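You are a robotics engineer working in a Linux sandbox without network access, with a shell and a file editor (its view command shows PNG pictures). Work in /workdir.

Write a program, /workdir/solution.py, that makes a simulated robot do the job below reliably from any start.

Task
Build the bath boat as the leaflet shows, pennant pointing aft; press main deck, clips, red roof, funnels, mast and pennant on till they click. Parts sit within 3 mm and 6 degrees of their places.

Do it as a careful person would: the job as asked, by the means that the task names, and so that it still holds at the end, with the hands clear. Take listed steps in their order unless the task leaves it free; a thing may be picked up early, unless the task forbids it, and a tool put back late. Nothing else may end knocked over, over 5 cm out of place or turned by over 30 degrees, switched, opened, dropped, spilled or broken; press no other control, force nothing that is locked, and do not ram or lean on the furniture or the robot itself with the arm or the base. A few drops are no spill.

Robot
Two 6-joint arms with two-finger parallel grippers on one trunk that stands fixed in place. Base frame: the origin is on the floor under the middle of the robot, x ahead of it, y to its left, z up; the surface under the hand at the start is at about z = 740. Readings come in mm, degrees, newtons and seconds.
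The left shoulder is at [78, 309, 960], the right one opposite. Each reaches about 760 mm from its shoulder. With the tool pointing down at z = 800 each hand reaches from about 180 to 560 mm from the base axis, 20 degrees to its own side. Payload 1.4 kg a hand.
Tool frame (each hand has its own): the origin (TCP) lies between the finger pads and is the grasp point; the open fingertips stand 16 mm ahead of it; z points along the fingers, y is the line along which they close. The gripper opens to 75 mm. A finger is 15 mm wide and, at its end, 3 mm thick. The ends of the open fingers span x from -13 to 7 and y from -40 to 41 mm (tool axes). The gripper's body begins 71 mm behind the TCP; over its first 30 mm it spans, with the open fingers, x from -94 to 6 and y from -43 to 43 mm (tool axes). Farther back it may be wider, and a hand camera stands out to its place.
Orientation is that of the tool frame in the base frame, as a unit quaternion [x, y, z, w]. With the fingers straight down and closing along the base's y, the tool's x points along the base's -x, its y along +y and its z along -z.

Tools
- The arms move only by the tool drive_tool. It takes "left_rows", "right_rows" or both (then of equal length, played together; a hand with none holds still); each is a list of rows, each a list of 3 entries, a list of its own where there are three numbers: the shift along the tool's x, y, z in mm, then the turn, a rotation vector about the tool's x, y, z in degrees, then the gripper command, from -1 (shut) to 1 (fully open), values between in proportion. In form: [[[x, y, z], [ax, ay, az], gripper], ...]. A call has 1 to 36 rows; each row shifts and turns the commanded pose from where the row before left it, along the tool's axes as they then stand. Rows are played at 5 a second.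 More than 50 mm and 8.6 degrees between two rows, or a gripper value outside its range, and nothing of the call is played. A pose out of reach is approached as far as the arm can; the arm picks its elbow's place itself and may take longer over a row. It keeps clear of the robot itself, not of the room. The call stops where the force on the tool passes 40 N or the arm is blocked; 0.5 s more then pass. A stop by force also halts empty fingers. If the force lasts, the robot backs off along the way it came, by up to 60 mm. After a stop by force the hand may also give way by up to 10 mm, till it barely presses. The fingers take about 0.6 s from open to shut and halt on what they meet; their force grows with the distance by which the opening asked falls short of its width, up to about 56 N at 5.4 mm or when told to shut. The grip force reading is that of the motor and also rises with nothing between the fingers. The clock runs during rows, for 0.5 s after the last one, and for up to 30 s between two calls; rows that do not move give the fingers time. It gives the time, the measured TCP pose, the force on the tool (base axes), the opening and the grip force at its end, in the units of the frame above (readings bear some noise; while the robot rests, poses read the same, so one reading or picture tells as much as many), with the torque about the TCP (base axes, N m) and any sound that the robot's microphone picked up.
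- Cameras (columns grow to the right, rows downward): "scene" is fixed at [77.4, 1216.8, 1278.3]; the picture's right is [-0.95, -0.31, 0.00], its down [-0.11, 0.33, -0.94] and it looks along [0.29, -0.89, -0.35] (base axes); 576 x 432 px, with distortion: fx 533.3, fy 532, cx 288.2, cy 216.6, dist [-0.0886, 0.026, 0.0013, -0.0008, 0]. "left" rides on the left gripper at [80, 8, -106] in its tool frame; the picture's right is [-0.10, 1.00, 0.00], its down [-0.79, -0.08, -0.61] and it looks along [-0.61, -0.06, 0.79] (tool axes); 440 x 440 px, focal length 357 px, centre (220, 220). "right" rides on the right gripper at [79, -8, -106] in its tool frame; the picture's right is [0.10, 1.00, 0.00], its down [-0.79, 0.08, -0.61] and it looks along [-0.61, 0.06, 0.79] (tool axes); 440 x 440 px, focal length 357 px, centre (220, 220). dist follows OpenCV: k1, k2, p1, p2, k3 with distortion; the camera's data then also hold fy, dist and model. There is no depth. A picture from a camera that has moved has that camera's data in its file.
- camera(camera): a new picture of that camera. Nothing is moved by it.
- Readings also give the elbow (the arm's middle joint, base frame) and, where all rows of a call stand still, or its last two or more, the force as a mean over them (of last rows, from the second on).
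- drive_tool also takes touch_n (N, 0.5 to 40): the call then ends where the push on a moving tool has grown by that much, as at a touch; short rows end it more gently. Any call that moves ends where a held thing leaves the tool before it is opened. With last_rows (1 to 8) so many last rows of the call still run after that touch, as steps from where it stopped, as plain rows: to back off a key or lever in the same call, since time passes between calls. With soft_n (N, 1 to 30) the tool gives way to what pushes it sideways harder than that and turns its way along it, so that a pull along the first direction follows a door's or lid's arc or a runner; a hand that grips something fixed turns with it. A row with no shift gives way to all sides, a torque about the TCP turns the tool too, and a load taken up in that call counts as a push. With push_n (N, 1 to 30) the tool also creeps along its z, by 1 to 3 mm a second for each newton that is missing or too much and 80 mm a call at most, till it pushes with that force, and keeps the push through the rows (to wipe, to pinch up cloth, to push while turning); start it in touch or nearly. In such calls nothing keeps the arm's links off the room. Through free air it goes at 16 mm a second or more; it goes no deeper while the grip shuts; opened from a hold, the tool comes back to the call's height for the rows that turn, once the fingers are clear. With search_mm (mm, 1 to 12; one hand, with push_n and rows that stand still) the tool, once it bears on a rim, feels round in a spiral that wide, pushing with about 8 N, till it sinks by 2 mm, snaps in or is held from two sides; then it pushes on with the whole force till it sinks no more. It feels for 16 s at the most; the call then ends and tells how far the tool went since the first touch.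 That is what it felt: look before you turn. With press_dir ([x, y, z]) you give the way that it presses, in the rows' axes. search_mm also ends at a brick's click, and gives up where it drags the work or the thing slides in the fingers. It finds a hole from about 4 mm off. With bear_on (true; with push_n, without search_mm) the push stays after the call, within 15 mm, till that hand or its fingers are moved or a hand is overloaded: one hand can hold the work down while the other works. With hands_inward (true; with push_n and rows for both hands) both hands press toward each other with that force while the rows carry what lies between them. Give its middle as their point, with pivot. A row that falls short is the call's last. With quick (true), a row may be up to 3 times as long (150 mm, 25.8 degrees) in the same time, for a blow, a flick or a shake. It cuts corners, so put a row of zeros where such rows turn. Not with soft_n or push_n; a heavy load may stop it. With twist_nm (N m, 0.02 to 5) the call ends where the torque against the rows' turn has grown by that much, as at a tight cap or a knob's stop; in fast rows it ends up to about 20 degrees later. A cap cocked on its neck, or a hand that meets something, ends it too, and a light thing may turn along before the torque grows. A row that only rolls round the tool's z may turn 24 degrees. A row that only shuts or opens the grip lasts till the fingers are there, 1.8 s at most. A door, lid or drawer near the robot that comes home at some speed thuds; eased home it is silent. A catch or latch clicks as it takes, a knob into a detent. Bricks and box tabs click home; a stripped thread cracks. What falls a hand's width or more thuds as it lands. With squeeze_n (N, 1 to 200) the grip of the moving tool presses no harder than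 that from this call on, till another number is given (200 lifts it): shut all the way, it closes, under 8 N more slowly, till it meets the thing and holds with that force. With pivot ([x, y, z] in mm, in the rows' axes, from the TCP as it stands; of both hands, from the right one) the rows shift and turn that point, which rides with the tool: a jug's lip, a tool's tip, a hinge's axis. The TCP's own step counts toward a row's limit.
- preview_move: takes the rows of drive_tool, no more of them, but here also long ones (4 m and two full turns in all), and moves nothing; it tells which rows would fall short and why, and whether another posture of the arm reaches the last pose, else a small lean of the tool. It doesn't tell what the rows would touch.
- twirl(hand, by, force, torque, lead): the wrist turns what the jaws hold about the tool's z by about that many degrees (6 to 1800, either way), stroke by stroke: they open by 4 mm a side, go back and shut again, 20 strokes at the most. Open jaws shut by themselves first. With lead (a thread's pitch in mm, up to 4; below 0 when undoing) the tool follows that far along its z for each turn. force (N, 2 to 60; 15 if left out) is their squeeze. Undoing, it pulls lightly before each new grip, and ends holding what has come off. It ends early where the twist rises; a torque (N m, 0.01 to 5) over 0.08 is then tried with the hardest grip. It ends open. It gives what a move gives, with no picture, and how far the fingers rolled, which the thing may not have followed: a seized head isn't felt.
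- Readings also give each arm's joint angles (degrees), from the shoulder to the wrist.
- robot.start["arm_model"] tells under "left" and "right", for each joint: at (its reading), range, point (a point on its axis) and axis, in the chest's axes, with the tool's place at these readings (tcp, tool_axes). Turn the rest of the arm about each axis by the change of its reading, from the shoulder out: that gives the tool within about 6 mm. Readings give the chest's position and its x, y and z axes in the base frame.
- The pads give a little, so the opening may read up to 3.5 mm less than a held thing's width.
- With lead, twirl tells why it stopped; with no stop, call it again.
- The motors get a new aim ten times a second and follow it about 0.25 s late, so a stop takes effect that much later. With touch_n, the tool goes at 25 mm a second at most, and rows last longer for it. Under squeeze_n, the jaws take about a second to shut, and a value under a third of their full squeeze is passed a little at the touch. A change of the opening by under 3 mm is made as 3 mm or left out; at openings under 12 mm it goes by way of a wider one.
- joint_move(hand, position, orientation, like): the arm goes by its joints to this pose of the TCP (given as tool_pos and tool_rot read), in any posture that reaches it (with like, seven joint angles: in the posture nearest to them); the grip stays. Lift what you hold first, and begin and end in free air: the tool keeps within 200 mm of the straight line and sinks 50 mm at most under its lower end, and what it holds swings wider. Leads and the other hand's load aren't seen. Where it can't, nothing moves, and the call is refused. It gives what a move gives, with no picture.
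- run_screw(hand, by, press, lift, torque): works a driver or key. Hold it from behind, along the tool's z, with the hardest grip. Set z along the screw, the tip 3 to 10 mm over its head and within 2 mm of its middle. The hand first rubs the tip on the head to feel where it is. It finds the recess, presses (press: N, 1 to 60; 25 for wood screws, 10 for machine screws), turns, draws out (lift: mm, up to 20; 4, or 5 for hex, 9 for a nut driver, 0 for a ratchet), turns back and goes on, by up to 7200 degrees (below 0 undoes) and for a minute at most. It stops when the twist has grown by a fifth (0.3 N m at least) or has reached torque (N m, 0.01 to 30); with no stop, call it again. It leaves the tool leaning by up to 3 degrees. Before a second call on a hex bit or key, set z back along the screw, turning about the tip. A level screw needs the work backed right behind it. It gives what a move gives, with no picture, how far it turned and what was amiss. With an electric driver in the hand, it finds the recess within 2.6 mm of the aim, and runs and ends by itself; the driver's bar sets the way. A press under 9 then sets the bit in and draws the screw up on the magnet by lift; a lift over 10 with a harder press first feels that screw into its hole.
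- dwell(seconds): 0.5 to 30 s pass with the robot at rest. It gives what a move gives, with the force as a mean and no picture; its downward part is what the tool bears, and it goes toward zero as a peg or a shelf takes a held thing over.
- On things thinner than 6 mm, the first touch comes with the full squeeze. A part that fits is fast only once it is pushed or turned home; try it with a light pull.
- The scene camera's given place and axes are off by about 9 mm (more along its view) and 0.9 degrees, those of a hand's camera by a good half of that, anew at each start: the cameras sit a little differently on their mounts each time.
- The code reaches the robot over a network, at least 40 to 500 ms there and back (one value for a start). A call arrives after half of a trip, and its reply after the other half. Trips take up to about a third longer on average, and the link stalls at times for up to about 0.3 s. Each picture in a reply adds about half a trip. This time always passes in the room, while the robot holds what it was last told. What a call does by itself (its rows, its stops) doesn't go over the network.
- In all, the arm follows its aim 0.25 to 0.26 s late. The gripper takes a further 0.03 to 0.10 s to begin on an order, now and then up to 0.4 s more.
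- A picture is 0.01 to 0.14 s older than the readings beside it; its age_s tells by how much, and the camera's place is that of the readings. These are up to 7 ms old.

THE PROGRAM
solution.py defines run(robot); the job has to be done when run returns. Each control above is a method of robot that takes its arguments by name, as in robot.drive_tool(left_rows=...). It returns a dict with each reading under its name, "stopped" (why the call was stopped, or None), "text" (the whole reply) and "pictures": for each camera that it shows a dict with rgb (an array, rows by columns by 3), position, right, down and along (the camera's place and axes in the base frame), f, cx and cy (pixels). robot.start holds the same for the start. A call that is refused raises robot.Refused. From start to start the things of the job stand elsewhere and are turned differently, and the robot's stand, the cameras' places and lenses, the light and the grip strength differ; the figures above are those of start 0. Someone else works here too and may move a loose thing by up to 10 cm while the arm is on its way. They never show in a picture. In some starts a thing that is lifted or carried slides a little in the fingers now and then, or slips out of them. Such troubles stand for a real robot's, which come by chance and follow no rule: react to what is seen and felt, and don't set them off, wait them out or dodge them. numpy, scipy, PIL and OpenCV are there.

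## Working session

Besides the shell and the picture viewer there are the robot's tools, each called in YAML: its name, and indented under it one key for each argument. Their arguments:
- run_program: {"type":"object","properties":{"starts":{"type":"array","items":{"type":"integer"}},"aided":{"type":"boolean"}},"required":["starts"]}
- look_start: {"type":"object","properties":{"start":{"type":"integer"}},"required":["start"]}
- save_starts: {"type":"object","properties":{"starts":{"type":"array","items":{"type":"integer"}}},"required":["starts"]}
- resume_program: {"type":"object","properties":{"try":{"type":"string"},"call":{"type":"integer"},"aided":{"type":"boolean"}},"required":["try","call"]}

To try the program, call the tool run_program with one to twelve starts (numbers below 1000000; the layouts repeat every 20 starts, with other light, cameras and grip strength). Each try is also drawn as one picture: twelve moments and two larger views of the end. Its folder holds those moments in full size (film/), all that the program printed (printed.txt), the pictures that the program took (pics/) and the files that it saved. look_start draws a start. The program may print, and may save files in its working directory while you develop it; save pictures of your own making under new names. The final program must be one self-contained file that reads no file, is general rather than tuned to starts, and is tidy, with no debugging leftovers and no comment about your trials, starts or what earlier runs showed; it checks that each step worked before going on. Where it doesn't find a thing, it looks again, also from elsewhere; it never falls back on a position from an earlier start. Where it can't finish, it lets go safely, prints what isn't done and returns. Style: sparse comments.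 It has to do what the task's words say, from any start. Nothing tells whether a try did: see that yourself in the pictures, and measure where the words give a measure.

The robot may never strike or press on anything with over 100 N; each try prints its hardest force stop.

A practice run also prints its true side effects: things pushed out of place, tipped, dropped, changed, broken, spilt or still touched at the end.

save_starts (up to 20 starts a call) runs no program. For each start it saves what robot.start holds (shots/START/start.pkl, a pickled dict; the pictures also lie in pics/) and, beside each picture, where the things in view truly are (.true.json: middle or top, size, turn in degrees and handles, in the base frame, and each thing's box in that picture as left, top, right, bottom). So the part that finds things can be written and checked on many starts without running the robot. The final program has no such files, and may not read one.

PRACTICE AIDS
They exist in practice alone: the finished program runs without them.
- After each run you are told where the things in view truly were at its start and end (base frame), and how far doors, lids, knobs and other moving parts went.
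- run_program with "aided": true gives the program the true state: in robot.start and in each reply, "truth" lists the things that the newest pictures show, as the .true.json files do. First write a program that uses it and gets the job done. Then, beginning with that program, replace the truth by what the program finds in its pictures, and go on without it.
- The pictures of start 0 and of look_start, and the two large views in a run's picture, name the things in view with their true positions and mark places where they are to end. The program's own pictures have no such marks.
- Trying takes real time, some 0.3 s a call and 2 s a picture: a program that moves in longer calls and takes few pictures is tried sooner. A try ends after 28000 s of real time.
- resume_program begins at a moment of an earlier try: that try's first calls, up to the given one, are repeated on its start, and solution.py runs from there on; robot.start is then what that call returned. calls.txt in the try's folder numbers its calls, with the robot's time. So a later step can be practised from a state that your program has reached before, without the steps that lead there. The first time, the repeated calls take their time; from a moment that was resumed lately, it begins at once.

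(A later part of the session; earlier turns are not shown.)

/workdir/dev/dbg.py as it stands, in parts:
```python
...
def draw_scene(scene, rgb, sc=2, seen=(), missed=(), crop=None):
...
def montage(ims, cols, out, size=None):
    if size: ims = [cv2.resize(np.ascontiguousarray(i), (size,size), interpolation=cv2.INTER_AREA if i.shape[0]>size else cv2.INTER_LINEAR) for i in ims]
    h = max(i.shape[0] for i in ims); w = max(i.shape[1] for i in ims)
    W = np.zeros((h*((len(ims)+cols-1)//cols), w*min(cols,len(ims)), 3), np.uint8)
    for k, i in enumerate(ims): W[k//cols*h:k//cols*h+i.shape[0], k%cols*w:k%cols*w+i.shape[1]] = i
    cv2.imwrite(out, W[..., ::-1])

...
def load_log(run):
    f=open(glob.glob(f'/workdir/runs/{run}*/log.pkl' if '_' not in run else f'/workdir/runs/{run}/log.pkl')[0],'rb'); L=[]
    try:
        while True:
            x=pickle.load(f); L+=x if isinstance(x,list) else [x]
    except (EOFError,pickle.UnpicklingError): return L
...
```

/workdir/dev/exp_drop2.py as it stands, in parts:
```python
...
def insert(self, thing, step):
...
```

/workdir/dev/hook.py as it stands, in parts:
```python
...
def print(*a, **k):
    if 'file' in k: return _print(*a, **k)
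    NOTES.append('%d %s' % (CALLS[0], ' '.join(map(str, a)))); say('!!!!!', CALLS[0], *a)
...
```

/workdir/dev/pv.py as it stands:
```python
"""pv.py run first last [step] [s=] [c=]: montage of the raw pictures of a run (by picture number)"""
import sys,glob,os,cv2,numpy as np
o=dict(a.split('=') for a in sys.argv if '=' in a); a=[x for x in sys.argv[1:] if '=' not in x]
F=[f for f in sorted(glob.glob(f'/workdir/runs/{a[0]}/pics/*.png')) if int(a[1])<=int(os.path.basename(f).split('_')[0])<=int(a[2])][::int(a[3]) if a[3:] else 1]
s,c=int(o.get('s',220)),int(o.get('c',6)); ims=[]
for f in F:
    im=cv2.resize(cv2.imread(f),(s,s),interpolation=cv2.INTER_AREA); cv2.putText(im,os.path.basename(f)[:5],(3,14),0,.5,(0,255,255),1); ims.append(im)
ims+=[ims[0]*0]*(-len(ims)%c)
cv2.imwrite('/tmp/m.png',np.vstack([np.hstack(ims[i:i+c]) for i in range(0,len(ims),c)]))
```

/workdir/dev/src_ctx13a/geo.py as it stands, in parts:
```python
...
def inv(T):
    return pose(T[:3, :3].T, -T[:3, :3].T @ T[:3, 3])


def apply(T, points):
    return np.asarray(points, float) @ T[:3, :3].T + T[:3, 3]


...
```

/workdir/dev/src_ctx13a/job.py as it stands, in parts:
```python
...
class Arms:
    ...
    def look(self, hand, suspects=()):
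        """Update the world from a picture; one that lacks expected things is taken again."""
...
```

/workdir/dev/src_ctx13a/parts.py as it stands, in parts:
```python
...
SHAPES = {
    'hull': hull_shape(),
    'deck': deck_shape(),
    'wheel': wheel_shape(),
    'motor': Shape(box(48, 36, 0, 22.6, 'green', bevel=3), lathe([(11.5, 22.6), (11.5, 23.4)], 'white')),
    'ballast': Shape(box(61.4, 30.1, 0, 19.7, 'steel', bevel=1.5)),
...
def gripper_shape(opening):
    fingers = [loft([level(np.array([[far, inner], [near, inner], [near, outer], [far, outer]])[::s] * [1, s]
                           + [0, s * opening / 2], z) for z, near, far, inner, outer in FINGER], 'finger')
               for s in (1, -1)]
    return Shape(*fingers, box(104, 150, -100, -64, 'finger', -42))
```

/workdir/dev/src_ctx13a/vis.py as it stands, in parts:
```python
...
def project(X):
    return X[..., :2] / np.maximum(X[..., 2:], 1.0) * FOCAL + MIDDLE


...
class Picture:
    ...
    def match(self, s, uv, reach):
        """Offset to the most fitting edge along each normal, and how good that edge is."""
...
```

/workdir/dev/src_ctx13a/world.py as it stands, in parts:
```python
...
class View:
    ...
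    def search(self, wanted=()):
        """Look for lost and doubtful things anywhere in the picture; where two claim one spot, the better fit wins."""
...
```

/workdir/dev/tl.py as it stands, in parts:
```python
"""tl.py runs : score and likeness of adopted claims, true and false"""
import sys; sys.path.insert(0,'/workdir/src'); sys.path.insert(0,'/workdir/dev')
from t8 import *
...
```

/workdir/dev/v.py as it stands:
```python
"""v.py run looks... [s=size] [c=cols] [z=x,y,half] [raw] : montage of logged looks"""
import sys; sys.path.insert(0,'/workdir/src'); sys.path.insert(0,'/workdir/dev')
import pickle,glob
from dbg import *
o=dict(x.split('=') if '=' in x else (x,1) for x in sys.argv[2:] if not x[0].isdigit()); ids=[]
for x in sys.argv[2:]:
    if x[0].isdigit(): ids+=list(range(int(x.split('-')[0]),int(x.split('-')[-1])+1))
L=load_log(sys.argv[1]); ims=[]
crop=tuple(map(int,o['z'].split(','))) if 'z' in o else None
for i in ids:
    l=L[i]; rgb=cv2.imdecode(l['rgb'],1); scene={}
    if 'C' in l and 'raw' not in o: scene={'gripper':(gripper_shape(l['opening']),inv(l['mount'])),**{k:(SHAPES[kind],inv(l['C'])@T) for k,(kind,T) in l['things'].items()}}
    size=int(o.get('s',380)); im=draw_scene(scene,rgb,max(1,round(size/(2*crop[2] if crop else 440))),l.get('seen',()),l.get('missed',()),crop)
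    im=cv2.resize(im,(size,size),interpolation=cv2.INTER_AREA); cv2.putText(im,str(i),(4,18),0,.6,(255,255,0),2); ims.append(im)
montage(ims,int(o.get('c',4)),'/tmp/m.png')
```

```bash
cd /workdir; sed -n '/dropped at/,/^!!!!! 165/p' runs/063_start12/debug.txt | cut -c1-190 | grep -v "^ *[0-9]*  [lr] d" | head -50
```

```text
   dropped at [ 512.   130.7  811.1] 7 16
!!!!! 124 Trouble: the deck slipped (test)
===== deck call 124 t 212.7
 126 LOOK#43 l wheel:74 deck:69 MISS[]   FOUND['deck 3'] MOVED['deck 3[ 37.6  47.5   4.4]']  9.4s
 129 LOOK#44 r deck:61 wheel:73 cabin:78 clip:52 clip:54 MISS[]      0.9s
 133 LOOK#46+ l deck:73 clip:52 MISS[]      1.1s
 135 LOOK#47 l deck:70 sun:82 funne:70 wheel:56 MISS[]      0.7s
   VERDICT deck 3 3 views 0.54 [ 548.2  178.5  756. ] down [ 0.1  0.  -1. ] z [ 0.  -0.1  1. ] 34s
   grasp deck 3 left yaw -16 pitch 9 -> 10 spin 0 at [-32.   0.   8.] cost 3.9 thing [ 548.1  178.8  746.2] -106.0 down [ 0.1  0.  -1. ] 0.1s
 137 LOOK#48 l deck:70 MISS[]      0.6s
 140 LOOK#49 l deck:72 MISS[]      0.7s
 143 LOOK#50 l deck:72 MISS[]      0.5s
 145 LOOK#51 l deck:68 hull:47 funne:58 MISS[]  rel [ 0.8  0.2 45.1 -0.1 -0.2 -0.1]    0.8s
 148 LOOK#53+ l deck:67 MISS['hull 0']  rel [-0.2 -0.3 14.5 -0.1 -0.1  0.1]    2.4s
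!!!!! 148 Trouble: the hull is not where it was
===== deck call 148 t 297.4
 151 LOOK#54 r hull:60 balla:83 motor:65 wheel:67 MISS[]   FOUND['hull 0']   1.7s
 153 LOOK#55 r hull:61 balla:78 motor:69 wheel:71 cabin:63 MISS[]      1.3s
 157 LOOK#57+ l deck:68 MISS['hull 0']  rel [-0.6 -5.7 46.4 -0.2 -0.5 -0.5]    2.7s
!!!!! 157 Trouble: the hull is not where it was
===== deck call 157 t 319.5
 160 LOOK#58 r hull:67 balla:71 motor:67 wheel:72 cabin:77 MISS[]   FOUND['hull 0']   1.2s
 162 LOOK#59 r hull:63 balla:81 motor:65 wheel:52 MISS[]      1.7s
 165 LOOK#60 l deck:68 MISS[]  rel [ 0.4 -3.4 44.9 -0.  -0.2 -0.2]    1.3s
!!!!! 165 Trouble: the hull is not where it was
```

```bash
cd /workdir; python3 dev/v.py 063_start12 48 51 53 54 57 60 c=3 s=400; grep -h "LOOK.*deck.*hull\|===== deck" runs/061_start*/debug.txt | grep "rel\|=====" | cut -c1-110 | head -32
```

```text
===== deck call 99 t 140.8
 110 LOOK#38 l deck:68 hull:61 balla:82 sun:78 funne:82 MISS[]  rel [-0.2 -1.4 41.  -0.3  0.5 -0.3]    1.6s
 112 LOOK#39 l deck:75 hull:67 sun:78 funne:86 MISS[]  rel [ 0.1 -0.2 15.4 -0.1 -0.2  0.2]    0.8s
 118 LOOK#40 l deck:61 hull:66 funne:58 MISS[]  rel [ 0.6  0.9  0.2 -0.1  0.1  0.2]    1.0s
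===== deck call 103 t 142.4
 119 LOOK#42 l deck:83 hull:60 sun:86 funne:94 MISS[]  rel [ 1.5 -0.3 32.2  0.3 -0.1  0. ]    1.4s
 121 LOOK#43 l deck:83 hull:66 sun:87 funne:94 MISS[]  rel [-0.7 -1.3 14.8 -1.  -0.2 -0.2]    1.0s
 126 LOOK#44 l deck:72 hull:75 sun:64 funne:80 MISS[]  rel [ 1.5 -0.2  1.3 -0.5  0.2  0.1]    0.6s
===== deck call 99 t 133.7
 111 LOOK#37 l deck:79 hull:60 balla:84 motor:69 sun:91 funne:91 MISS[]  rel [ 0.  -6.4 45.8 -0.2 -0.  -0.4]  
 113 LOOK#38 l deck:79 hull:66 funne:92 MISS[]  rel [-1.9  3.6 16.4  0.3 -0.   0.5]    1.1s
 120 LOOK#39 l deck:72 hull:84 funne:98 MISS[]  rel [ 1.1 -0.2  0.9 -0.1  0.1  0.2]    0.6s
===== deck call 95 t 123.8
 106 LOOK#37 l deck:73 hull:62 balla:88 motor:73 sun:81 funne:89 MISS[]  rel [-1.4 -3.6 40.8 -0.1  0.4 -0.6]  
 108 LOOK#38 l deck:72 hull:73 balla:44 sun:83 funne:87 MISS[]  rel [ 1.   0.9 15.4  0.1  0.2 -0. ]    0.7s
 114 LOOK#39 l deck:72 hull:81 sun:83 funne:92 MISS[]  rel [ 0.8  0.4  0.4 -0.3  0.3  0.2]    0.6s
===== deck call 93 t 152.5
 103 LOOK#37 l deck:74 hull:55 balla:79 motor:48 sun:87 funne:88 MISS[]  rel [-0.3 -1.5 43.3 -0.2  0.1 -0.3]  
 105 LOOK#38 l deck:76 hull:71 sun:77 funne:86 MISS[]  rel [-0.1 -1.1 15.9 -0.1  0.1  0. ]    0.9s
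 110 LOOK#39 l deck:66 hull:82 sun:47 funne:81 MISS[]  rel [ 0.9  0.1  0.9 -0.2  0.1  0.1]    0.5s
===== deck call 110 t 176.1
 124 LOOK#42 l deck:73 hull:69 balla:79 motor:39 sun:83 funne:90 MISS[]  rel [ 1.   0.9 32.8  0.3 -0.3  0.3]  
 126 LOOK#43 l deck:75 hull:70 sun:89 funne:91 MISS[]  rel [ 1.5  0.8 15.4 -0.1 -0.2  0.3]    0.8s
 130 LOOK#44 l deck:69 hull:73 sun:65 funne:87 MISS[]  rel [ 0.2  0.4  0.7 -0.2  0.   0.1]    0.6s
===== deck call 95 t 128.4
 105 LOOK#37 l deck:70 hull:39 balla:80 motor:58 sun:82 funne:79 MISS[]  rel [ 1.   1.2 45.2  0.1  0.2 -0.2]  
 107 LOOK#38 l deck:71 hull:71 sun:86 funne:87 MISS[]  rel [-1.4 -0.3 14.4 -0.1 -0.1  0.2]    0.8s
 113 LOOK#39 l deck:69 hull:70 sun:41 funne:63 MISS[]  rel [ 0.   0.6  0.  -0.4  0.1  0.1]    0.6s
===== deck call 114 t 251.8
 136 LOOK#49 l deck:62 hull:47 balla:78 sun:77 funne:74 MISS[]  rel [-1.9  0.3 29.   0.   0.1  0.1]    2.7s
 138 LOOK#50 l deck:62 hull:46 sun:68 funne:73 MISS[]  rel [-0.5  1.9 13.6  0.1 -0.   0.1]    2.3s
 144 LOOK#51 l deck:54 hull:48 sun:74 funne:76 MISS[]  rel [ 0.8  0.5  0.5 -0.  -0.1  0.1]    2.5s
```

View /tmp/m.png

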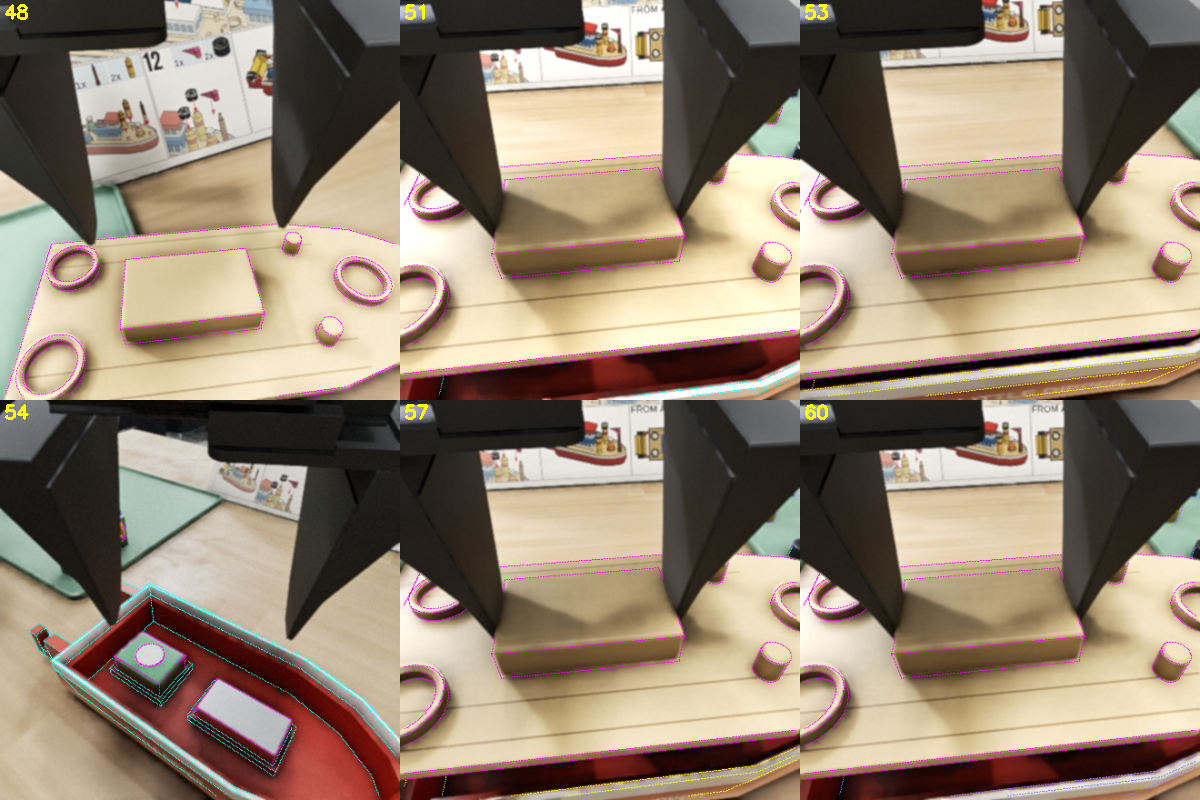

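```bash
cd /workdir; python3 - <<'E'
import glob,re,collections
by=collections.defaultdict(list)
for f in sorted(glob.glob('runs/0[3-6]*/debug.txt')):
    p=None
    for l in open(f):
        m=re.match(r'\s+grasp deck \d (\w+) yaw (\S+) pitch (\S+) -> (\S+)',l)
        if m: p=(m[1][0],int(m[4])); sc=[]; by[(p[0],round(p[1]/5)*5)].append(sc)
        elif p and 'PLACED' in l: p=None
        elif p and 'LOOK' in l and ' rel ' in l:
            m=re.search(r'hull:(\d+)',l); sc.append(int(m[1]) if m else 0)
import numpy as np
for k,v in sorted(by.items()):
    a=[s for sc in v for s in sc]
    print(k,len(v),'first',np.percentile([sc[0] for sc in v if sc] or [0],[0,10,50]),'all',np.percentile(a or [0],[0,10,50]))
E
for r in 13 14 17 10; do echo "--- $r"; sed -n '/===== starboard clip/,/===== cabin/p' runs/063_start$r/debug.txt | grep "Trouble\|grasp\|VERDICT\|dropped" | cut -c1-175 | head -16; done
```

```text
('l', 10) 6 first [ 0.  23.5 59. ] all [ 0.  0. 57.]
('l', 20) 6 first [ 0.  21.6 59. ] all [ 0. 46. 76.]
('l', 25) 64 first [39. 47. 58.] all [39.  51.2 69. ]
('l', 30) 14 first [45. 49. 57.] all [45.  55.5 71. ]
--- 13
   grasp clip 6 left yaw 2 pitch 11 -> 10 spin 0 at [  0.   0.  10.] cost 5.5 thing [ 526.5  324.8  746.6] -88.2 down [ 0. -0. -1.] 0.3s
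   dropped at [ 465.5  254.9  803.7] 2 10
!!!!! 306 Trouble: the clip slipped (test)
   VERDICT clip 6 3 views 0.38 [ 512.4  302.7  748.7] down [ 0.   1.   0.1] z [-1.  -0.2 -0.1] 58s
   grasp clip 6 left yaw 13 pitch -2 -> 0 spin 0 at [  0.    1.   12.1] cost 24.9 thing [ 520.7  304.6  749.1] 104.0 down [ 0.   1.   0.1] goal [ 493.3  127.8  747.4] [ 0.   1
!!!!! 327 Trouble: the fingers missed the clip
   grasp NONE clip 6 [ 519.5  309.5  749.8] [ 0.1  1.  -0. ]
!!!!! 330 Trouble: there is no way to grip the clip
   VERDICT clip 6 3 views 0.39 [ 507.7  307.8  750. ] down [ 0.  0.  1.] z [-0. -0. -1.] 63s
   grasp clip 6 left yaw 99 pitch -12 -> -10 spin 0 at [-0.2  0.  13. ] cost 43.7 thing [ 507.7  308.1  758.5] -114.9 down [ 0.  0.  1.] goal [ 490.  120.  757.] [ 0. -0.  1.]
!!!!! 341 Trouble: the clip is not where it was
   grasp NONE clip 6 [ 506.1  308.9  757.1] [ 0.1  0.1  1. ]
!!!!! 343 Trouble: there is no way to grip the clip
   VERDICT clip 6 3 views 0.40 [ 507.8  307.2  749.8] down [ 0. -0.  1.] z [ 0. -0. -1.] 57s
   grasp clip 6 left yaw 9 pitch 0 -> 0 spin 0 at [-0. -0. 13.] cost 43.8 thing [ 507.7  307.5  758.3] -78.9 down [ 0. -0.  1.] goal [ 490.  120.  757.] [-0. -0.  1.] 16.4s
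!!!!! 354 Trouble: the clip is not where it was
--- 14
   grasp clip 5 left yaw 0 pitch 10 -> 10 spin 0 at [  0.   0.  10.] cost 5.6 thing [ 527.4  386.5  746.9] -90.2 down [ 0. -0. -1.] 0.2s
   dropped at [ 383.4  203.7  806.6] 7 12
!!!!! 216 Trouble: the clip slipped (test)
   VERDICT clip 5 3 views 0.35 [ 483.8  269.5  761.1] down [ 1. -0. -0.] z [ 0.5 -0.9  0. ] 52s
   grasp NONE clip 5 [ 479.6  276.9  761. ] [ 1. -0. -0.]
!!!!! 231 Trouble: there is no way to grip the clip
   grasp NONE clip 5 [ 479.6  278.9  760.6] [ 1. -0. -0.]
!!!!! 233 Trouble: there is no way to grip the clip
   VERDICT clip 5 3 views 0.60 [ 441.   277.7  750.2] down [ 0.   1.  -0.1] z [-1.  -0.1  0.1] 66s
   grasp clip 5 left yaw 8 pitch 6 -> 5 spin 0 at [  0.    1.   11.8] cost 25.3 thing [ 449.4  278.8  749.7] 98.5 down [ 0.   1.  -0.1] goal [ 297.   397.9  745.3] [ 0.   1.  
   VERDICT clip 5 3 views 0.82 [ 300.2  389.6  746.7] down [-0.  1.  0.] z [ 0.4 -0.9 -0. ] 37s
   grasp clip 5 left yaw -69 pitch -21 -> 50 spin 0 at [  0.    0.9  11.7] cost 15.0 thing [ 297.1  397.5  746.7] -161.6 down [-0.  1.  0.] goal [ 540.4   52.9  741.6] [ 0.   
   VERDICT clip 5 3 views 0.55 [ 537.4   28.5  745. ] down [-0.   1.  -0.1] z [-0.1 -1.   0.1] 35s
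   grasp clip 5 right yaw 84 pitch 42 -> -35 spin 0 at [  0.    0.7  11.3] cost 12.0 thing [ 538.1   37.   744.5] 173.1 down [-0.   1.  -0.1] goal [ 300.  -298.5  740.8] [ 0. 
   VERDICT clip 5 3 views 0.79 [ 302.3 -298.8  749.8] down [-0.  0. -1.] z [ 0. -0.  1.] 37s
   grasp NONE clip 5 [ 302.1 -298.8  741.3] [ 0. -0. -1.]
--- 17
   VERDICT clip 6 3 views 0.56 [ 449.7  248.7  749. ] down [ 0.  1.  0.] z [-0.7  0.7 -0. ] 75s
   grasp NONE clip 6 [ 455.5  242.4  749.4] [ 0.  1.  0.]
!!!!! 253 Trouble: there is no way to grip the clip
   VERDICT clip 6 3 views 0.55 [ 450.5  248.9  748.1] down [ 0.  1. -0.] z [-0.7  0.7  0. ] 75s
   grasp clip 6 left yaw -44 pitch 2 -> 0 spin 0 at [  0.    4.   11.7] cost 25.9 thing [ 456.6  243.   747.7] 46.9 down [ 0.  1. -0.] goal [ 297.   397.9  745.3] [ 0.   1.  -
!!!!! 270 Trouble: the left hand is held up
   grasp NONE clip 6 [ 455.8  241.1  748.4] [ 0.  1. -0.]
!!!!! 273 Trouble: there is no way to grip the clip
   VERDICT clip 6 3 views 0.56 [ 450.3  249.1  747.8] down [ 0.  1.  0.] z [-0.7  0.7 -0. ] 65s
   grasp clip 6 left yaw -47 pitch -9 -> -10 spin 0 at [  0.    1.   12.2] cost 24.9 thing [ 456.1  242.9  748. ] 44.2 down [ 0.  1.  0.] goal [ 493.3  127.8  746. ] [ 0.  1. 
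!!!!! 290 Trouble: the left hand is held up
   grasp clip 6 left yaw -46 pitch -8 -> -10 spin 0 at [  0.    1.   12.2] cost 25.3 thing [ 455.3  242.1  748.7] 43.5 down [-0.  1.  0.] goal [ 493.3  127.8  746. ] [ 0.  1. 
!!!!! 300 Trouble: the left hand is held up
   VERDICT clip 6 3 views 0.54 [ 449.6  249.1  749.3] down [ 0.  1.  0.] z [-0.7  0.7 -0. ] 73s
   grasp clip 6 left yaw -47 pitch 6 -> 5 spin 0 at [  0.    1.   11.9] cost 25.8 thing [ 455.4  242.8  749.4] 44.4 down [ 0.  1.  0.] goal [ 297.  398.  746.] [ 0.  1.  0.] 6
   VERDICT clip 6 3 views 0.80 [ 303.9  391.3  746.6] down [-0.  1. -0.] z [ 0.4 -0.9  0. ] 32s
--- 10
   VERDICT clip 5 3 views 0.51 [ 514.   284.3  752.1] down [-0. -0. -1.] z [ 0.  0.  1.] 45s
   grasp NONE clip 5 [ 514.   284.1  743.6] [-0. -0. -1.]
!!!!! 317 Trouble: there is no way to grip the clip
   VERDICT clip 5 3 views 0.54 [ 513.9  285.9  752.3] down [-0. -0. -1.] z [ 0.  0.  1.] 43s
   grasp NONE clip 5 [ 513.8  285.6  743.8] [-0. -0. -1.]
   grasp NONE clip 5 [ 513.8  285.6  743.8] [-0. -0. -1.]
   grasp NONE clip 5 [ 513.8  285.6  743.8] [-0. -0. -1.]
   grasp NONE clip 5 [ 513.8  285.6  743.8] [-0. -0. -1.]
   grasp NONE clip 5 [ 513.8  285.6  743.8] [-0. -0. -1.]
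   grasp NONE clip 5 [ 513.8  285.6  743.8] [-0. -0. -1.]
   grasp NONE clip 5 [ 513.8  285.6  743.8] [-0. -0. -1.]
!!!!! 327 Trouble: there is no way to grip the clip
   grasp NONE clip 5 [ 514.1  286.1  743.3] [-0. -0. -1.]
   grasp NONE clip 5 [ 514.1  286.1  743.3] [-0. -0. -1.]
   grasp NONE clip 5 [ 514.1  286.1  743.3] [-0. -0. -1.]
   grasp NONE clip 5 [ 514.1  286.1  743.3] [-0. -0. -1.]
```

```bash
cd /workdir; for r in 13 14 17 10; do sed -n '/===== starboard clip/,/===== cabin/p' runs/063_start$r/debug.txt | grep -B3 "VERDICT" | grep -o "LOOK#[0-9]*" | tr -d 'LOOK#' | tr '\n' ' '; echo; done; sed -n '/===== starboard clip/,/===== cabin/p' runs/063_start14/debug.txt | grep "Trouble\|grasp\|VERDICT\|dropped" | cut -c1-175 | uniq -w 30 | tail -n +17 | head -20;  sed -n '/===== starboard clip/,/===== cabin/p' runs/063_start17/debug.txt | grep "Trouble\|grasp\|VERDICT\|dropped" | cut -c1-175 | uniq -w 30 | tail -n +16 | head
```

```text
88 89 94 95 99 100 
70 71 75 76 83 84 91 92 99 100 107 108 
74 75 78 79 84 85 91 92 99 100 107 108 
96 97 100 101 105 106 110 111 
   grasp clip 5 right yaw 90 pitch 25 -> 25 spin 60 at [ 0.  -5.  12.5] cost 27.7 thing [ 302.1 -298.8  741.3] 0.3 down [ 0. -0. -1.] 1.0s
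   VERDICT clip 5 3 views 0.69 [ 488.4  117.   748.7] down [ 0.1  0.  -1. ] z [ 0.1 -0.   1. ] 30s
   grasp clip 5 left yaw 60 pitch 8 -> 10 spin 0 at [  0.   0.  10.] cost 7.6 thing [ 487.7  117.1  740.2] -29.3 down [ 0.1  0.  -1. ] 0.6s
!!!!! 380 Trouble: the left arm does not get to its goal
!!!!! 393 Trouble: the left arm does not get to its goal
!!!!! 407 Trouble: the left arm does not get to its goal
!!!!! 420 Trouble: the left arm does not get to its goal
   VERDICT clip 6 3 views 0.80 [ 303.9  391.3  746.6] down [-0.  1. -0.] z [ 0.4 -0.9  0. ] 32s
   grasp clip 6 left yaw -70 pitch -25 -> 50 spin 0 at [  0.    0.9  11.6] cost 13.7 thing [ 300.9  399.2  746.6] -160.9 down [-0.  1. -0.] goal [ 540.3   52.2  741.2] [ 0.   
   VERDICT clip 6 3 views 0.63 [ 539.2   52.4  748.5] down [-0. -0. -1.] z [-0. -0.  1.] 28s
   grasp clip 6 left yaw 83 pitch -4 -> -5 spin 0 at [ 0.  -3.5 10. ] cost 11.2 thing [ 539.4   52.6  740. ] -6.6 down [-0. -0. -1.] 0.3s
!!!!! 374 Trouble: the clip is not where it was
   grasp NONE clip 6 [ 519.9   55.1  731.5] [ 0.1 -0.1 -1. ]
   grasp clip 6 left yaw -96 pitch 25 -> 30 spin 60 at [  0.    5.   12.5] cost 19.0 thing [ 519.9   55.1  731.5] -7.2 down [ 0.1 -0.1 -1. ] 2.1s
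!!!!! 378 Trouble: the clip is not where it was
```

```bash
cd /workdir; cat > dev/vv.py <<'E'
"""vv.py run:look[:thingkey] ... [s=] [c=] [h=half]: crops round a thing, from several runs"""
import sys; sys.path.insert(0,'/workdir/src'); sys.path.insert(0,'/workdir/dev')
from dbg import *
o=dict(x.split('=') if '=' in x else (x,1) for x in sys.argv[1:] if ':' not in x); ims=[]; size=int(o.get('s',300)); h=int(o.get('h',80))
for a in [x for x in sys.argv[1:] if ':' in x]:
    run,ids,key=a.split(':'); L=load_log(run)
    for i in map(int,ids.split(',')):
        l=L[i]; rgb=cv2.imdecode(l['rgb'],1)
        scene={'gripper':(gripper_shape(l['opening']),inv(l['mount'])),**{k:(SHAPES[kind],inv(l['C'])@T) for k,(kind,T) in l['things'].items()}}
        uv=project(apply(scene[key][1],scene[key][0].centre)) if key in scene else np.array([220,110])
        x,y=np.clip(uv,h,440-h).astype(int)
        im=draw_scene({} if 'raw' in o else scene,rgb,max(1,round(size/2/h)),l.get('seen',()),l.get('missed',()),(x,y,h))
        im=cv2.resize(im,(size,size),interpolation=cv2.INTER_AREA); cv2.putText(im,run[-2:]+'#'+str(i),(4,18),0,.6,(255,255,0),2); ims.append(im)
montage(ims,int(o.get('c',4)),'/tmp/m.png')
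E
python3 dev/vv.py "063_start13:88,89,100:clip 6" "063_start14:70,76:clip 5" "063_start17:74,75,108:clip 6" "063_start10:96,97:clip 5" c=5 s=270 raw;  sed -n '/^!!!!! 380/,/^!!!!! 393/p' runs/063_start14/debug.txt | cut -c1-200
```

```text
!!!!! 380 Trouble: the left arm does not get to its goal
 381  r d[-0.2 -0.2 43.5] e[-0.1 -0.5 -1.8] F[ 1  0 -2] o0.0    
===== starboard clip call 381 t 806.4
 382  r d[ 1.4 -0.5 -5.9] e[ 0.3 -0.3  1.9] F[ 1  1  1] o74.9    
 383 LOOK#114 r hull:72 deck:76 sun:86 green:90 MISS[]      0.5s
 384  r d[ -0.6   0.3 -25. ] e[ 0.  -0.8  0.7] F[ 0  0  1] o0.0    
 385 LOOK#115 r hull:63 deck:75 funne:90 sun:90 crown:92 green:84 MISS[]      0.8s
 386  r d[-0.3  1.1 -4.4] e[-0.   0.1 -0.4] F[ 2  2  0] o0.0    
 387  r d[-0.7  0.3 -7.1] e[-0.7  0.1  7.3] F[-2 -2 13] o0.0 T   
 388  l d[ 0.  0.  0.] e[176.2 -54.6 -33. ] F[ 0  0 -1] o25.0    {'left hand out of reach, approached as far as the arm can': 'row 1 (row 1: the arm would meet the other arm; short by 25.0 mm and 0.0 
 389  l d[-0.  -0.1 -0. ] e F[ 1  0  0] o25.0    
 390  l d[ 0.  -0.   0.1] e[176.2 -54.7 -32.9] F[ 1  0  0] o25.0    {'left hand out of reach, approached as far as the arm can': 'row 1 (row 1: the arm would meet the other arm; short by 25.0 mm and 0
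 391  l d[ 0.  0.  0.] e F[ 1  0 -1] o25.0    
 392  l d[ 0.  0.  0.] e[176.2 -54.7 -32.9] F[ 1  1 -1] o25.0    {'left hand out of reach, approached as far as the arm can': 'row 1 (row 1: the arm would meet the other arm; short by 25.0 mm and 0.0 
 393  l d[ 0.  0.  0.] e F[ 1  0  0] o25.0    
!!!!! 393 Trouble: the left arm does not get to its goal
```

View /tmp/m.png

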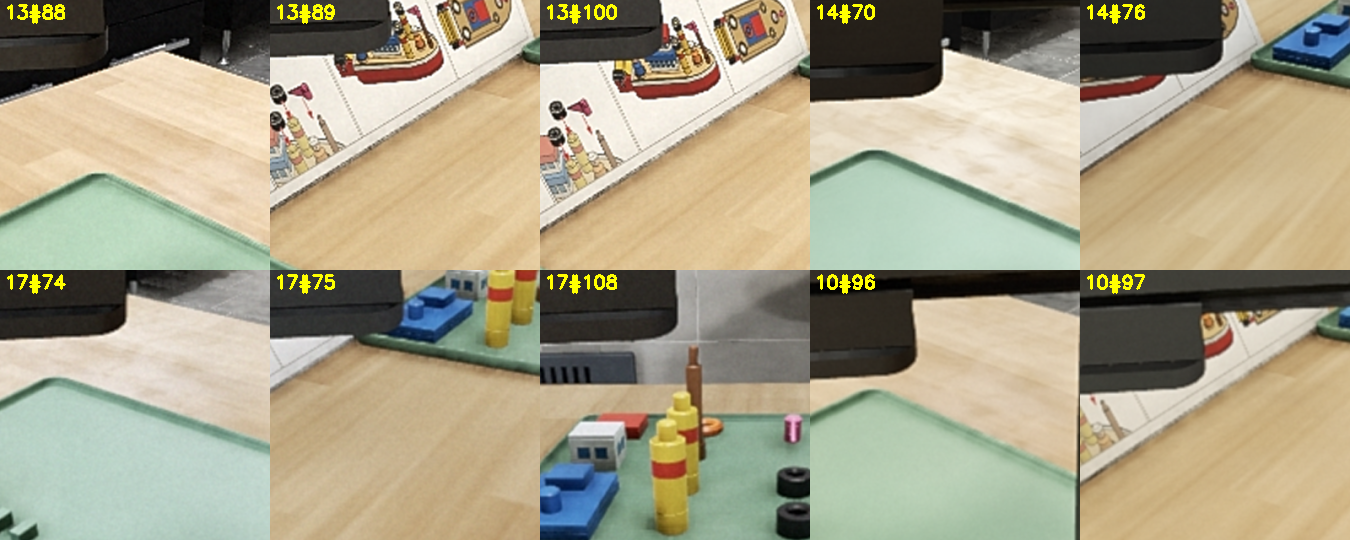

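```bash
cd /workdir; sed -i 's/x,y=np.clip(uv,h,440-h)/x,y=np.clip(439-uv,h,440-h)/' dev/vv.py; python3 dev/vv.py "063_start13:88,89,100:clip 6" "063_start14:70,76:clip 5" "063_start17:74,75,108:clip 6" "063_start10:96,97:clip 5" c=5 s=260 raw
```

```text
(no output)
```

View /tmp/m.png

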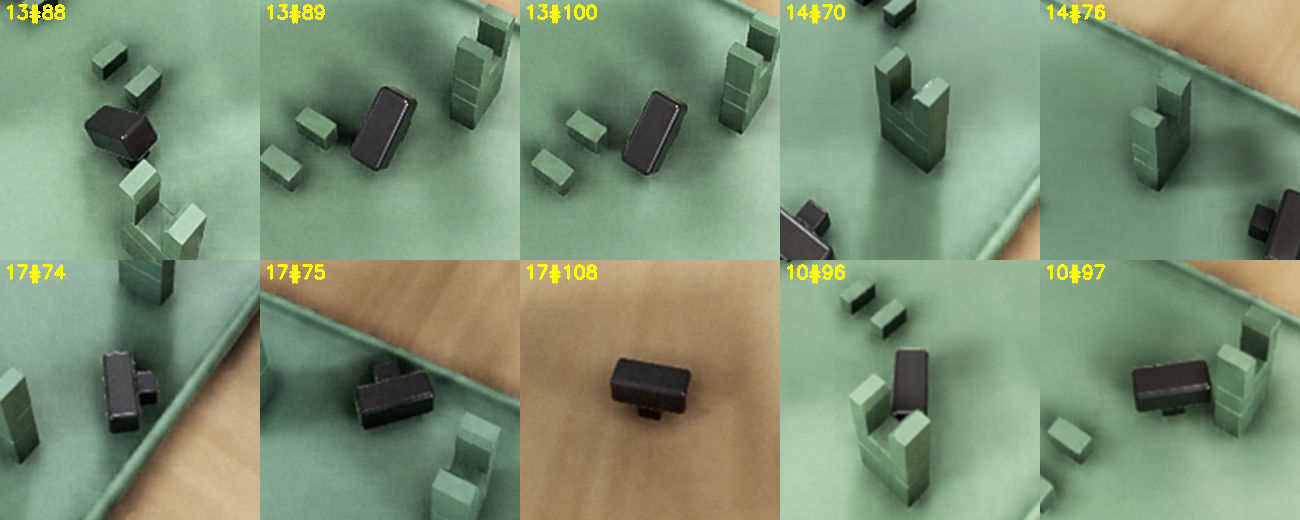

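```bash
cd /workdir; f(){ echo "--- $1"; sed -n "/===== $2/,/===== $3/p" runs/063_start$1/debug.txt | grep "Trouble\|grasp\|VERDICT\|dropped" | cut -c1-150 | uniq -w 22 | head -$4; }; f 11 roof "orange sailor" 14; f 17 roof "orange sailor" 14; f 10 "port funnel" "starboard funnel" 7; f 11 "green sailor" "blue sailor" 14;  f 16 deck wheel 8; sed -n 30,100p src/vis.py | grep -n -A22 "def falls_on"
```

```text
--- 11
   grasp roof 11 right yaw 0 pitch 25 -> 25 spin 0 at [ 0.   0.   3.5] cost 7.2 thing [ 626.7 -346.1  744.4] -89.7 down [-0.  0. -1.] 0.2s
   dropped at [ 554.1 -143.9  857.6] 7 19
!!!!! 394 Trouble: the roof slipped (test)
   VERDICT roof 11 3 views 0.50 [ 583.3 -190.9  747.7] down [-0.  0.  1.] z [ 0. -0. -1.] 16s
   grasp NONE roof 11 [ 583.2 -190.7  753.7] [-0.  0.  1.]
!!!!! 406 Trouble: there is no way to grip the roof
   grasp NONE roof 11 [ 582.4 -188.8  754. ] [-0.  0.  1.]
!!!!! 408 Trouble: there is no way to grip the roof
   VERDICT roof 11 3 views 0.50 [ 581.6 -188.4  749.4] down [ 0.  0.  1.] z [-0.  0. -1.] 16s
   grasp NONE roof 11 [ 581.7 -188.5  755.4] [ 0.  0.  1.]
!!!!! 418 Trouble: there is no way to grip the roof
   grasp NONE roof 11 [ 581.7 -188.5  755.6] [-0. -0.  1.]
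!!!!! 420 Trouble: there is no way to grip the roof
   VERDICT roof 11 3 views 0.49 [ 581.9 -188.4  749.1] down [-0.  0.  1.] z [-0.  0. -1.] 15s
--- 17
   grasp roof 11 right yaw 1 pitch 30 -> 30 spin 0 at [ 0.   0.   3.5] cost 8.4 thing [ 652.9 -339.8  743.9] -89.5 down [-0. -0. -1.] 0.2s
   dropped at [ 635.6 -275.   858.9] 2 19
!!!!! 641 Trouble: the roof slipped (test)
   VERDICT roof 11 3 views 0.57 [ 602.3 -339.3  749.2] down [-0. -0.  1.] z [ 0.  0. -1.] 13s
   grasp NONE roof 11 [ 602.2 -339.4  755.2] [-0. -0.  1.]
!!!!! 651 Trouble: there is no way to grip the roof
   grasp NONE roof 11 [ 602.8 -340.5  754.4] [ 0. -0.  1.]
!!!!! 653 Trouble: there is no way to grip the roof
   VERDICT roof 11 3 views 0.57 [ 602.  -339.7  750. ] down [ 0. -0.  1.] z [ 0.  0. -1.] 12s
   grasp NONE roof 11 [ 601.9 -339.8  756. ] [ 0. -0.  1.]
!!!!! 661 Trouble: there is no way to grip the roof
   grasp NONE roof 11 [ 602.1 -340.1  755.8] [ 0.  0.  1.]
!!!!! 663 Trouble: there is no way to grip the roof
   VERDICT roof 11 3 views 0.57 [ 602.4 -339.5  749.6] down [ 0.  0.  1.] z [ 0.  0. -1.] 12s
--- 10
   grasp funnel 17 right yaw -60 pitch 10 -> 10 spin 0 at [  0.   0.  24.] cost 4.9 thing [ 571.4 -209.9  744.3] -89.9 down [ 0. -0. -1.] 1.7s
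   dropped at [388.7  -9.5 875.1] 11 12
!!!!! 765 Trouble: the funnel slipped (test)
   grasp funnel 16 right yaw 75 pitch 25 -> 25 spin 0 at [  0.   0.  38.] cost 6.6 thing [ 571.5 -149.8  744.3] -89.9 down [ 0. -0. -1.] 2.4s
!!!!! 890 Trouble: the port funnel does not go in
   VERDICT funnel 16 3 views 0.74 [ 490.5   47.9  772.5] down [ 0. -0. -1.] z [-0. -0.  1.] 14s
   grasp funnel 16 left yaw -90 pitch 10 -> 10 spin 0 at [  0.   0.  24.] cost 3.2 thing [ 490.8   48.1  739.8] -90.0 down [ 0. -0. -1.] 1.5s
--- 11
   grasp green sailor 13 right yaw 60 pitch 20 -> 20 spin 0 at [ 0.  0.  9.] cost 5.5 thing [ 404.7 -166.6  744.8] -90.0 down [ 0. -0. -1.] 2.7s
   dropped at [421.4 -14.5 855.5] 6 13
!!!!! 480 Trouble: the green sailor slipped (test)
!!!!! 562 Trouble: the green sailor is not to be seen
!!!!! 644 Trouble: the green sailor is not to be seen
!!!!! 731 Trouble: the green sailor is not to be seen
   VERDICT green sailor 13 3 views 0.30 [ 340.3 -130.2  752.6] down [ 1. -0. -0.] z [-0.4 -0.9  0. ] 7s
   grasp green sailor 13 right yaw 65 pitch 33 -> -35 spin 0 at [ 3.3 -0.  11.7] cost 11.3 thing [ 349.8 -110.2  752. ] -115.2 down [ 1. -0. -0.] goal
!!!!! 765 Trouble: the right hand is held up
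   VERDICT green sailor 13 3 views 0.29 [ 340.3 -130.5  751.9] down [ 1. -0.  0.] z [-0.5 -0.9 -0. ] 7s
   grasp green sailor 13 right yaw 63 pitch 35 -> -35 spin 0 at [ 3.3 -0.  11.7] cost 13.9 thing [ 350.5 -110.9  751.9] -117.4 down [ 1. -0.  0.] goal
   VERDICT green sailor 13 3 views 0.36 [ 300.1 -296.8  765.3] down [-0. -0. -1.] z [-0.  0.  1.] 2s
   grasp green sailor 13 right yaw 90 pitch 19 -> 20 spin 0 at [ 0.  0.  9.] cost 6.3 thing [ 300.2 -297.1  743.2] -90.0 down [-0. -0. -1.] 0.4s
--- 16
   grasp deck 3 left yaw 0 pitch 25 -> 25 spin 0 at [-32.   0.   8.] cost 4.6 thing [ 612.8  362.3  744.5] -89.8 down [ 0.  0. -1.] 0.0s
   dropped at [ 557.1  210.7  851.6] 5 17
!!!!! 122 Trouble: the deck slipped (test)
   VERDICT deck 3 3 views 0.73 [ 584.4  268.5  757.9] down [-0.  0. -1.] z [ 0.  0.  1.] 30s
   grasp deck 3 left yaw 0 pitch 19 -> 20 spin 0 at [-32.   0.   8.] cost 5.8 thing [ 584.3  267.7  748. ] -90.2 down [-0.  0. -1.] 0.1s
!!!!! 148 Trouble: the hull is not where it was
36:    def falls_on(self, down):
37-        """The side on which the shape comes to rest when it is let go with a direction downward."""
38-        for _ in range(4):
39-            down = self.facets[(self.facets @ down).argmax()]
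40-        return unit(down)
41-
42-    def laid(self, R, spot):
43-        """The pose, turned by R, with the middle over a spot and the lowest point at its height."""
44-        return pose(R, spot - np.r_[R[:2] @ self.centre, (self.V @ R[2]).min()])
45-
46-
47-def project(X):
48-    return X[..., :2] / np.maximum(X[..., 2:], 1.0) * FOCAL + MIDDLE
49-
50-
51-def rays(uv):
52-    return np.concatenate([(uv - MIDDLE) / FOCAL, np.ones_like(uv[..., :1])], -1)
53-
54-
55-def in_frame(uv, border=4):
56-    return ((uv >= border) & (uv <= SIDE - 1 - border)).all(-1)
57-
58-
```

```bash
cd /workdir; g(){ sed -n "/===== $2/,/===== $3/p" runs/063_start$1/debug.txt | grep -B7 -m1 "VERDICT" | grep -o "LOOK#[0-9]*" | tr -d 'LOOK#' | paste -sd,; }; a=$(g 11 roof "orange sailor"); b=$(g 17 roof "orange sailor"); c=$(g 11 "green sailor" "blue sailor"); echo $a $b $c; python3 dev/vv.py "063_start11:$a:roof 11" "063_start17:$b:roof 11" "063_start11:$c:green sailor 13" c=6 s=220 raw;  sed -n "/===== port funnel/,/^!!!!! 890/p" runs/063_start10/debug.txt | grep LOOK | cut -c1-170 | sed -n '5,12p'
```

```text
111,112,113 191,192,193,194 243,244,245
 769 LOOK#242 r hull:60 funne:77 crown:83 wheel:59 MISS[]      0.9s
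 772 LOOK#243 r hull:52 funne:72 crown:77 clip:59 MISS[]      0.7s
 777 LOOK#244 r funne:71 hull:64 crown:84 MISS[]      0.8s
 779 LOOK#245 r funne:72 hull:88 deck:40 roof:62 wheel:48 wheel:85 blue:57 green:54 funne:59 MISS[]   FOUND['funnel 17'] MOVED['funnel 17[-1.2 -9.8 -0. ]']  2.7s
 781 LOOK#246 r funne:69 hull:81 deck:43 wheel:39 roof:62 orang:49 mast:64 blue:59 funne:85 MISS[]  rel [ 0.3  0.5 32.7 -0.  -0.1 -0.2]  MOVED['funnel 17[ 13.4 -10.8  45.
 783 LOOK#247 r funne:67 hull:86 deck:39 funne:48 mast:59 orang:65 wheel:39 roof:53 blue:57 MISS[]  rel [-2.   0.5 16.3  0.4  0.4 -0.2]    2.6s
 789 LOOK#248 r funne:65 hull:82 deck:38 sun:38 mast:67 orang:61 wheel:39 roof:50 blue:65 clip:81 MISS[]  rel [-0.7  0.4 17.8 -0.3  0.   0.2]    2.6s
 797 LOOK#249 r funne:66 hull:84 deck:38 mast:63 orang:56 roof:52 blue:57 MISS[]  rel [-1.7  0.3 16.4 -0.5 -0.  -0.3]    2.2s
```

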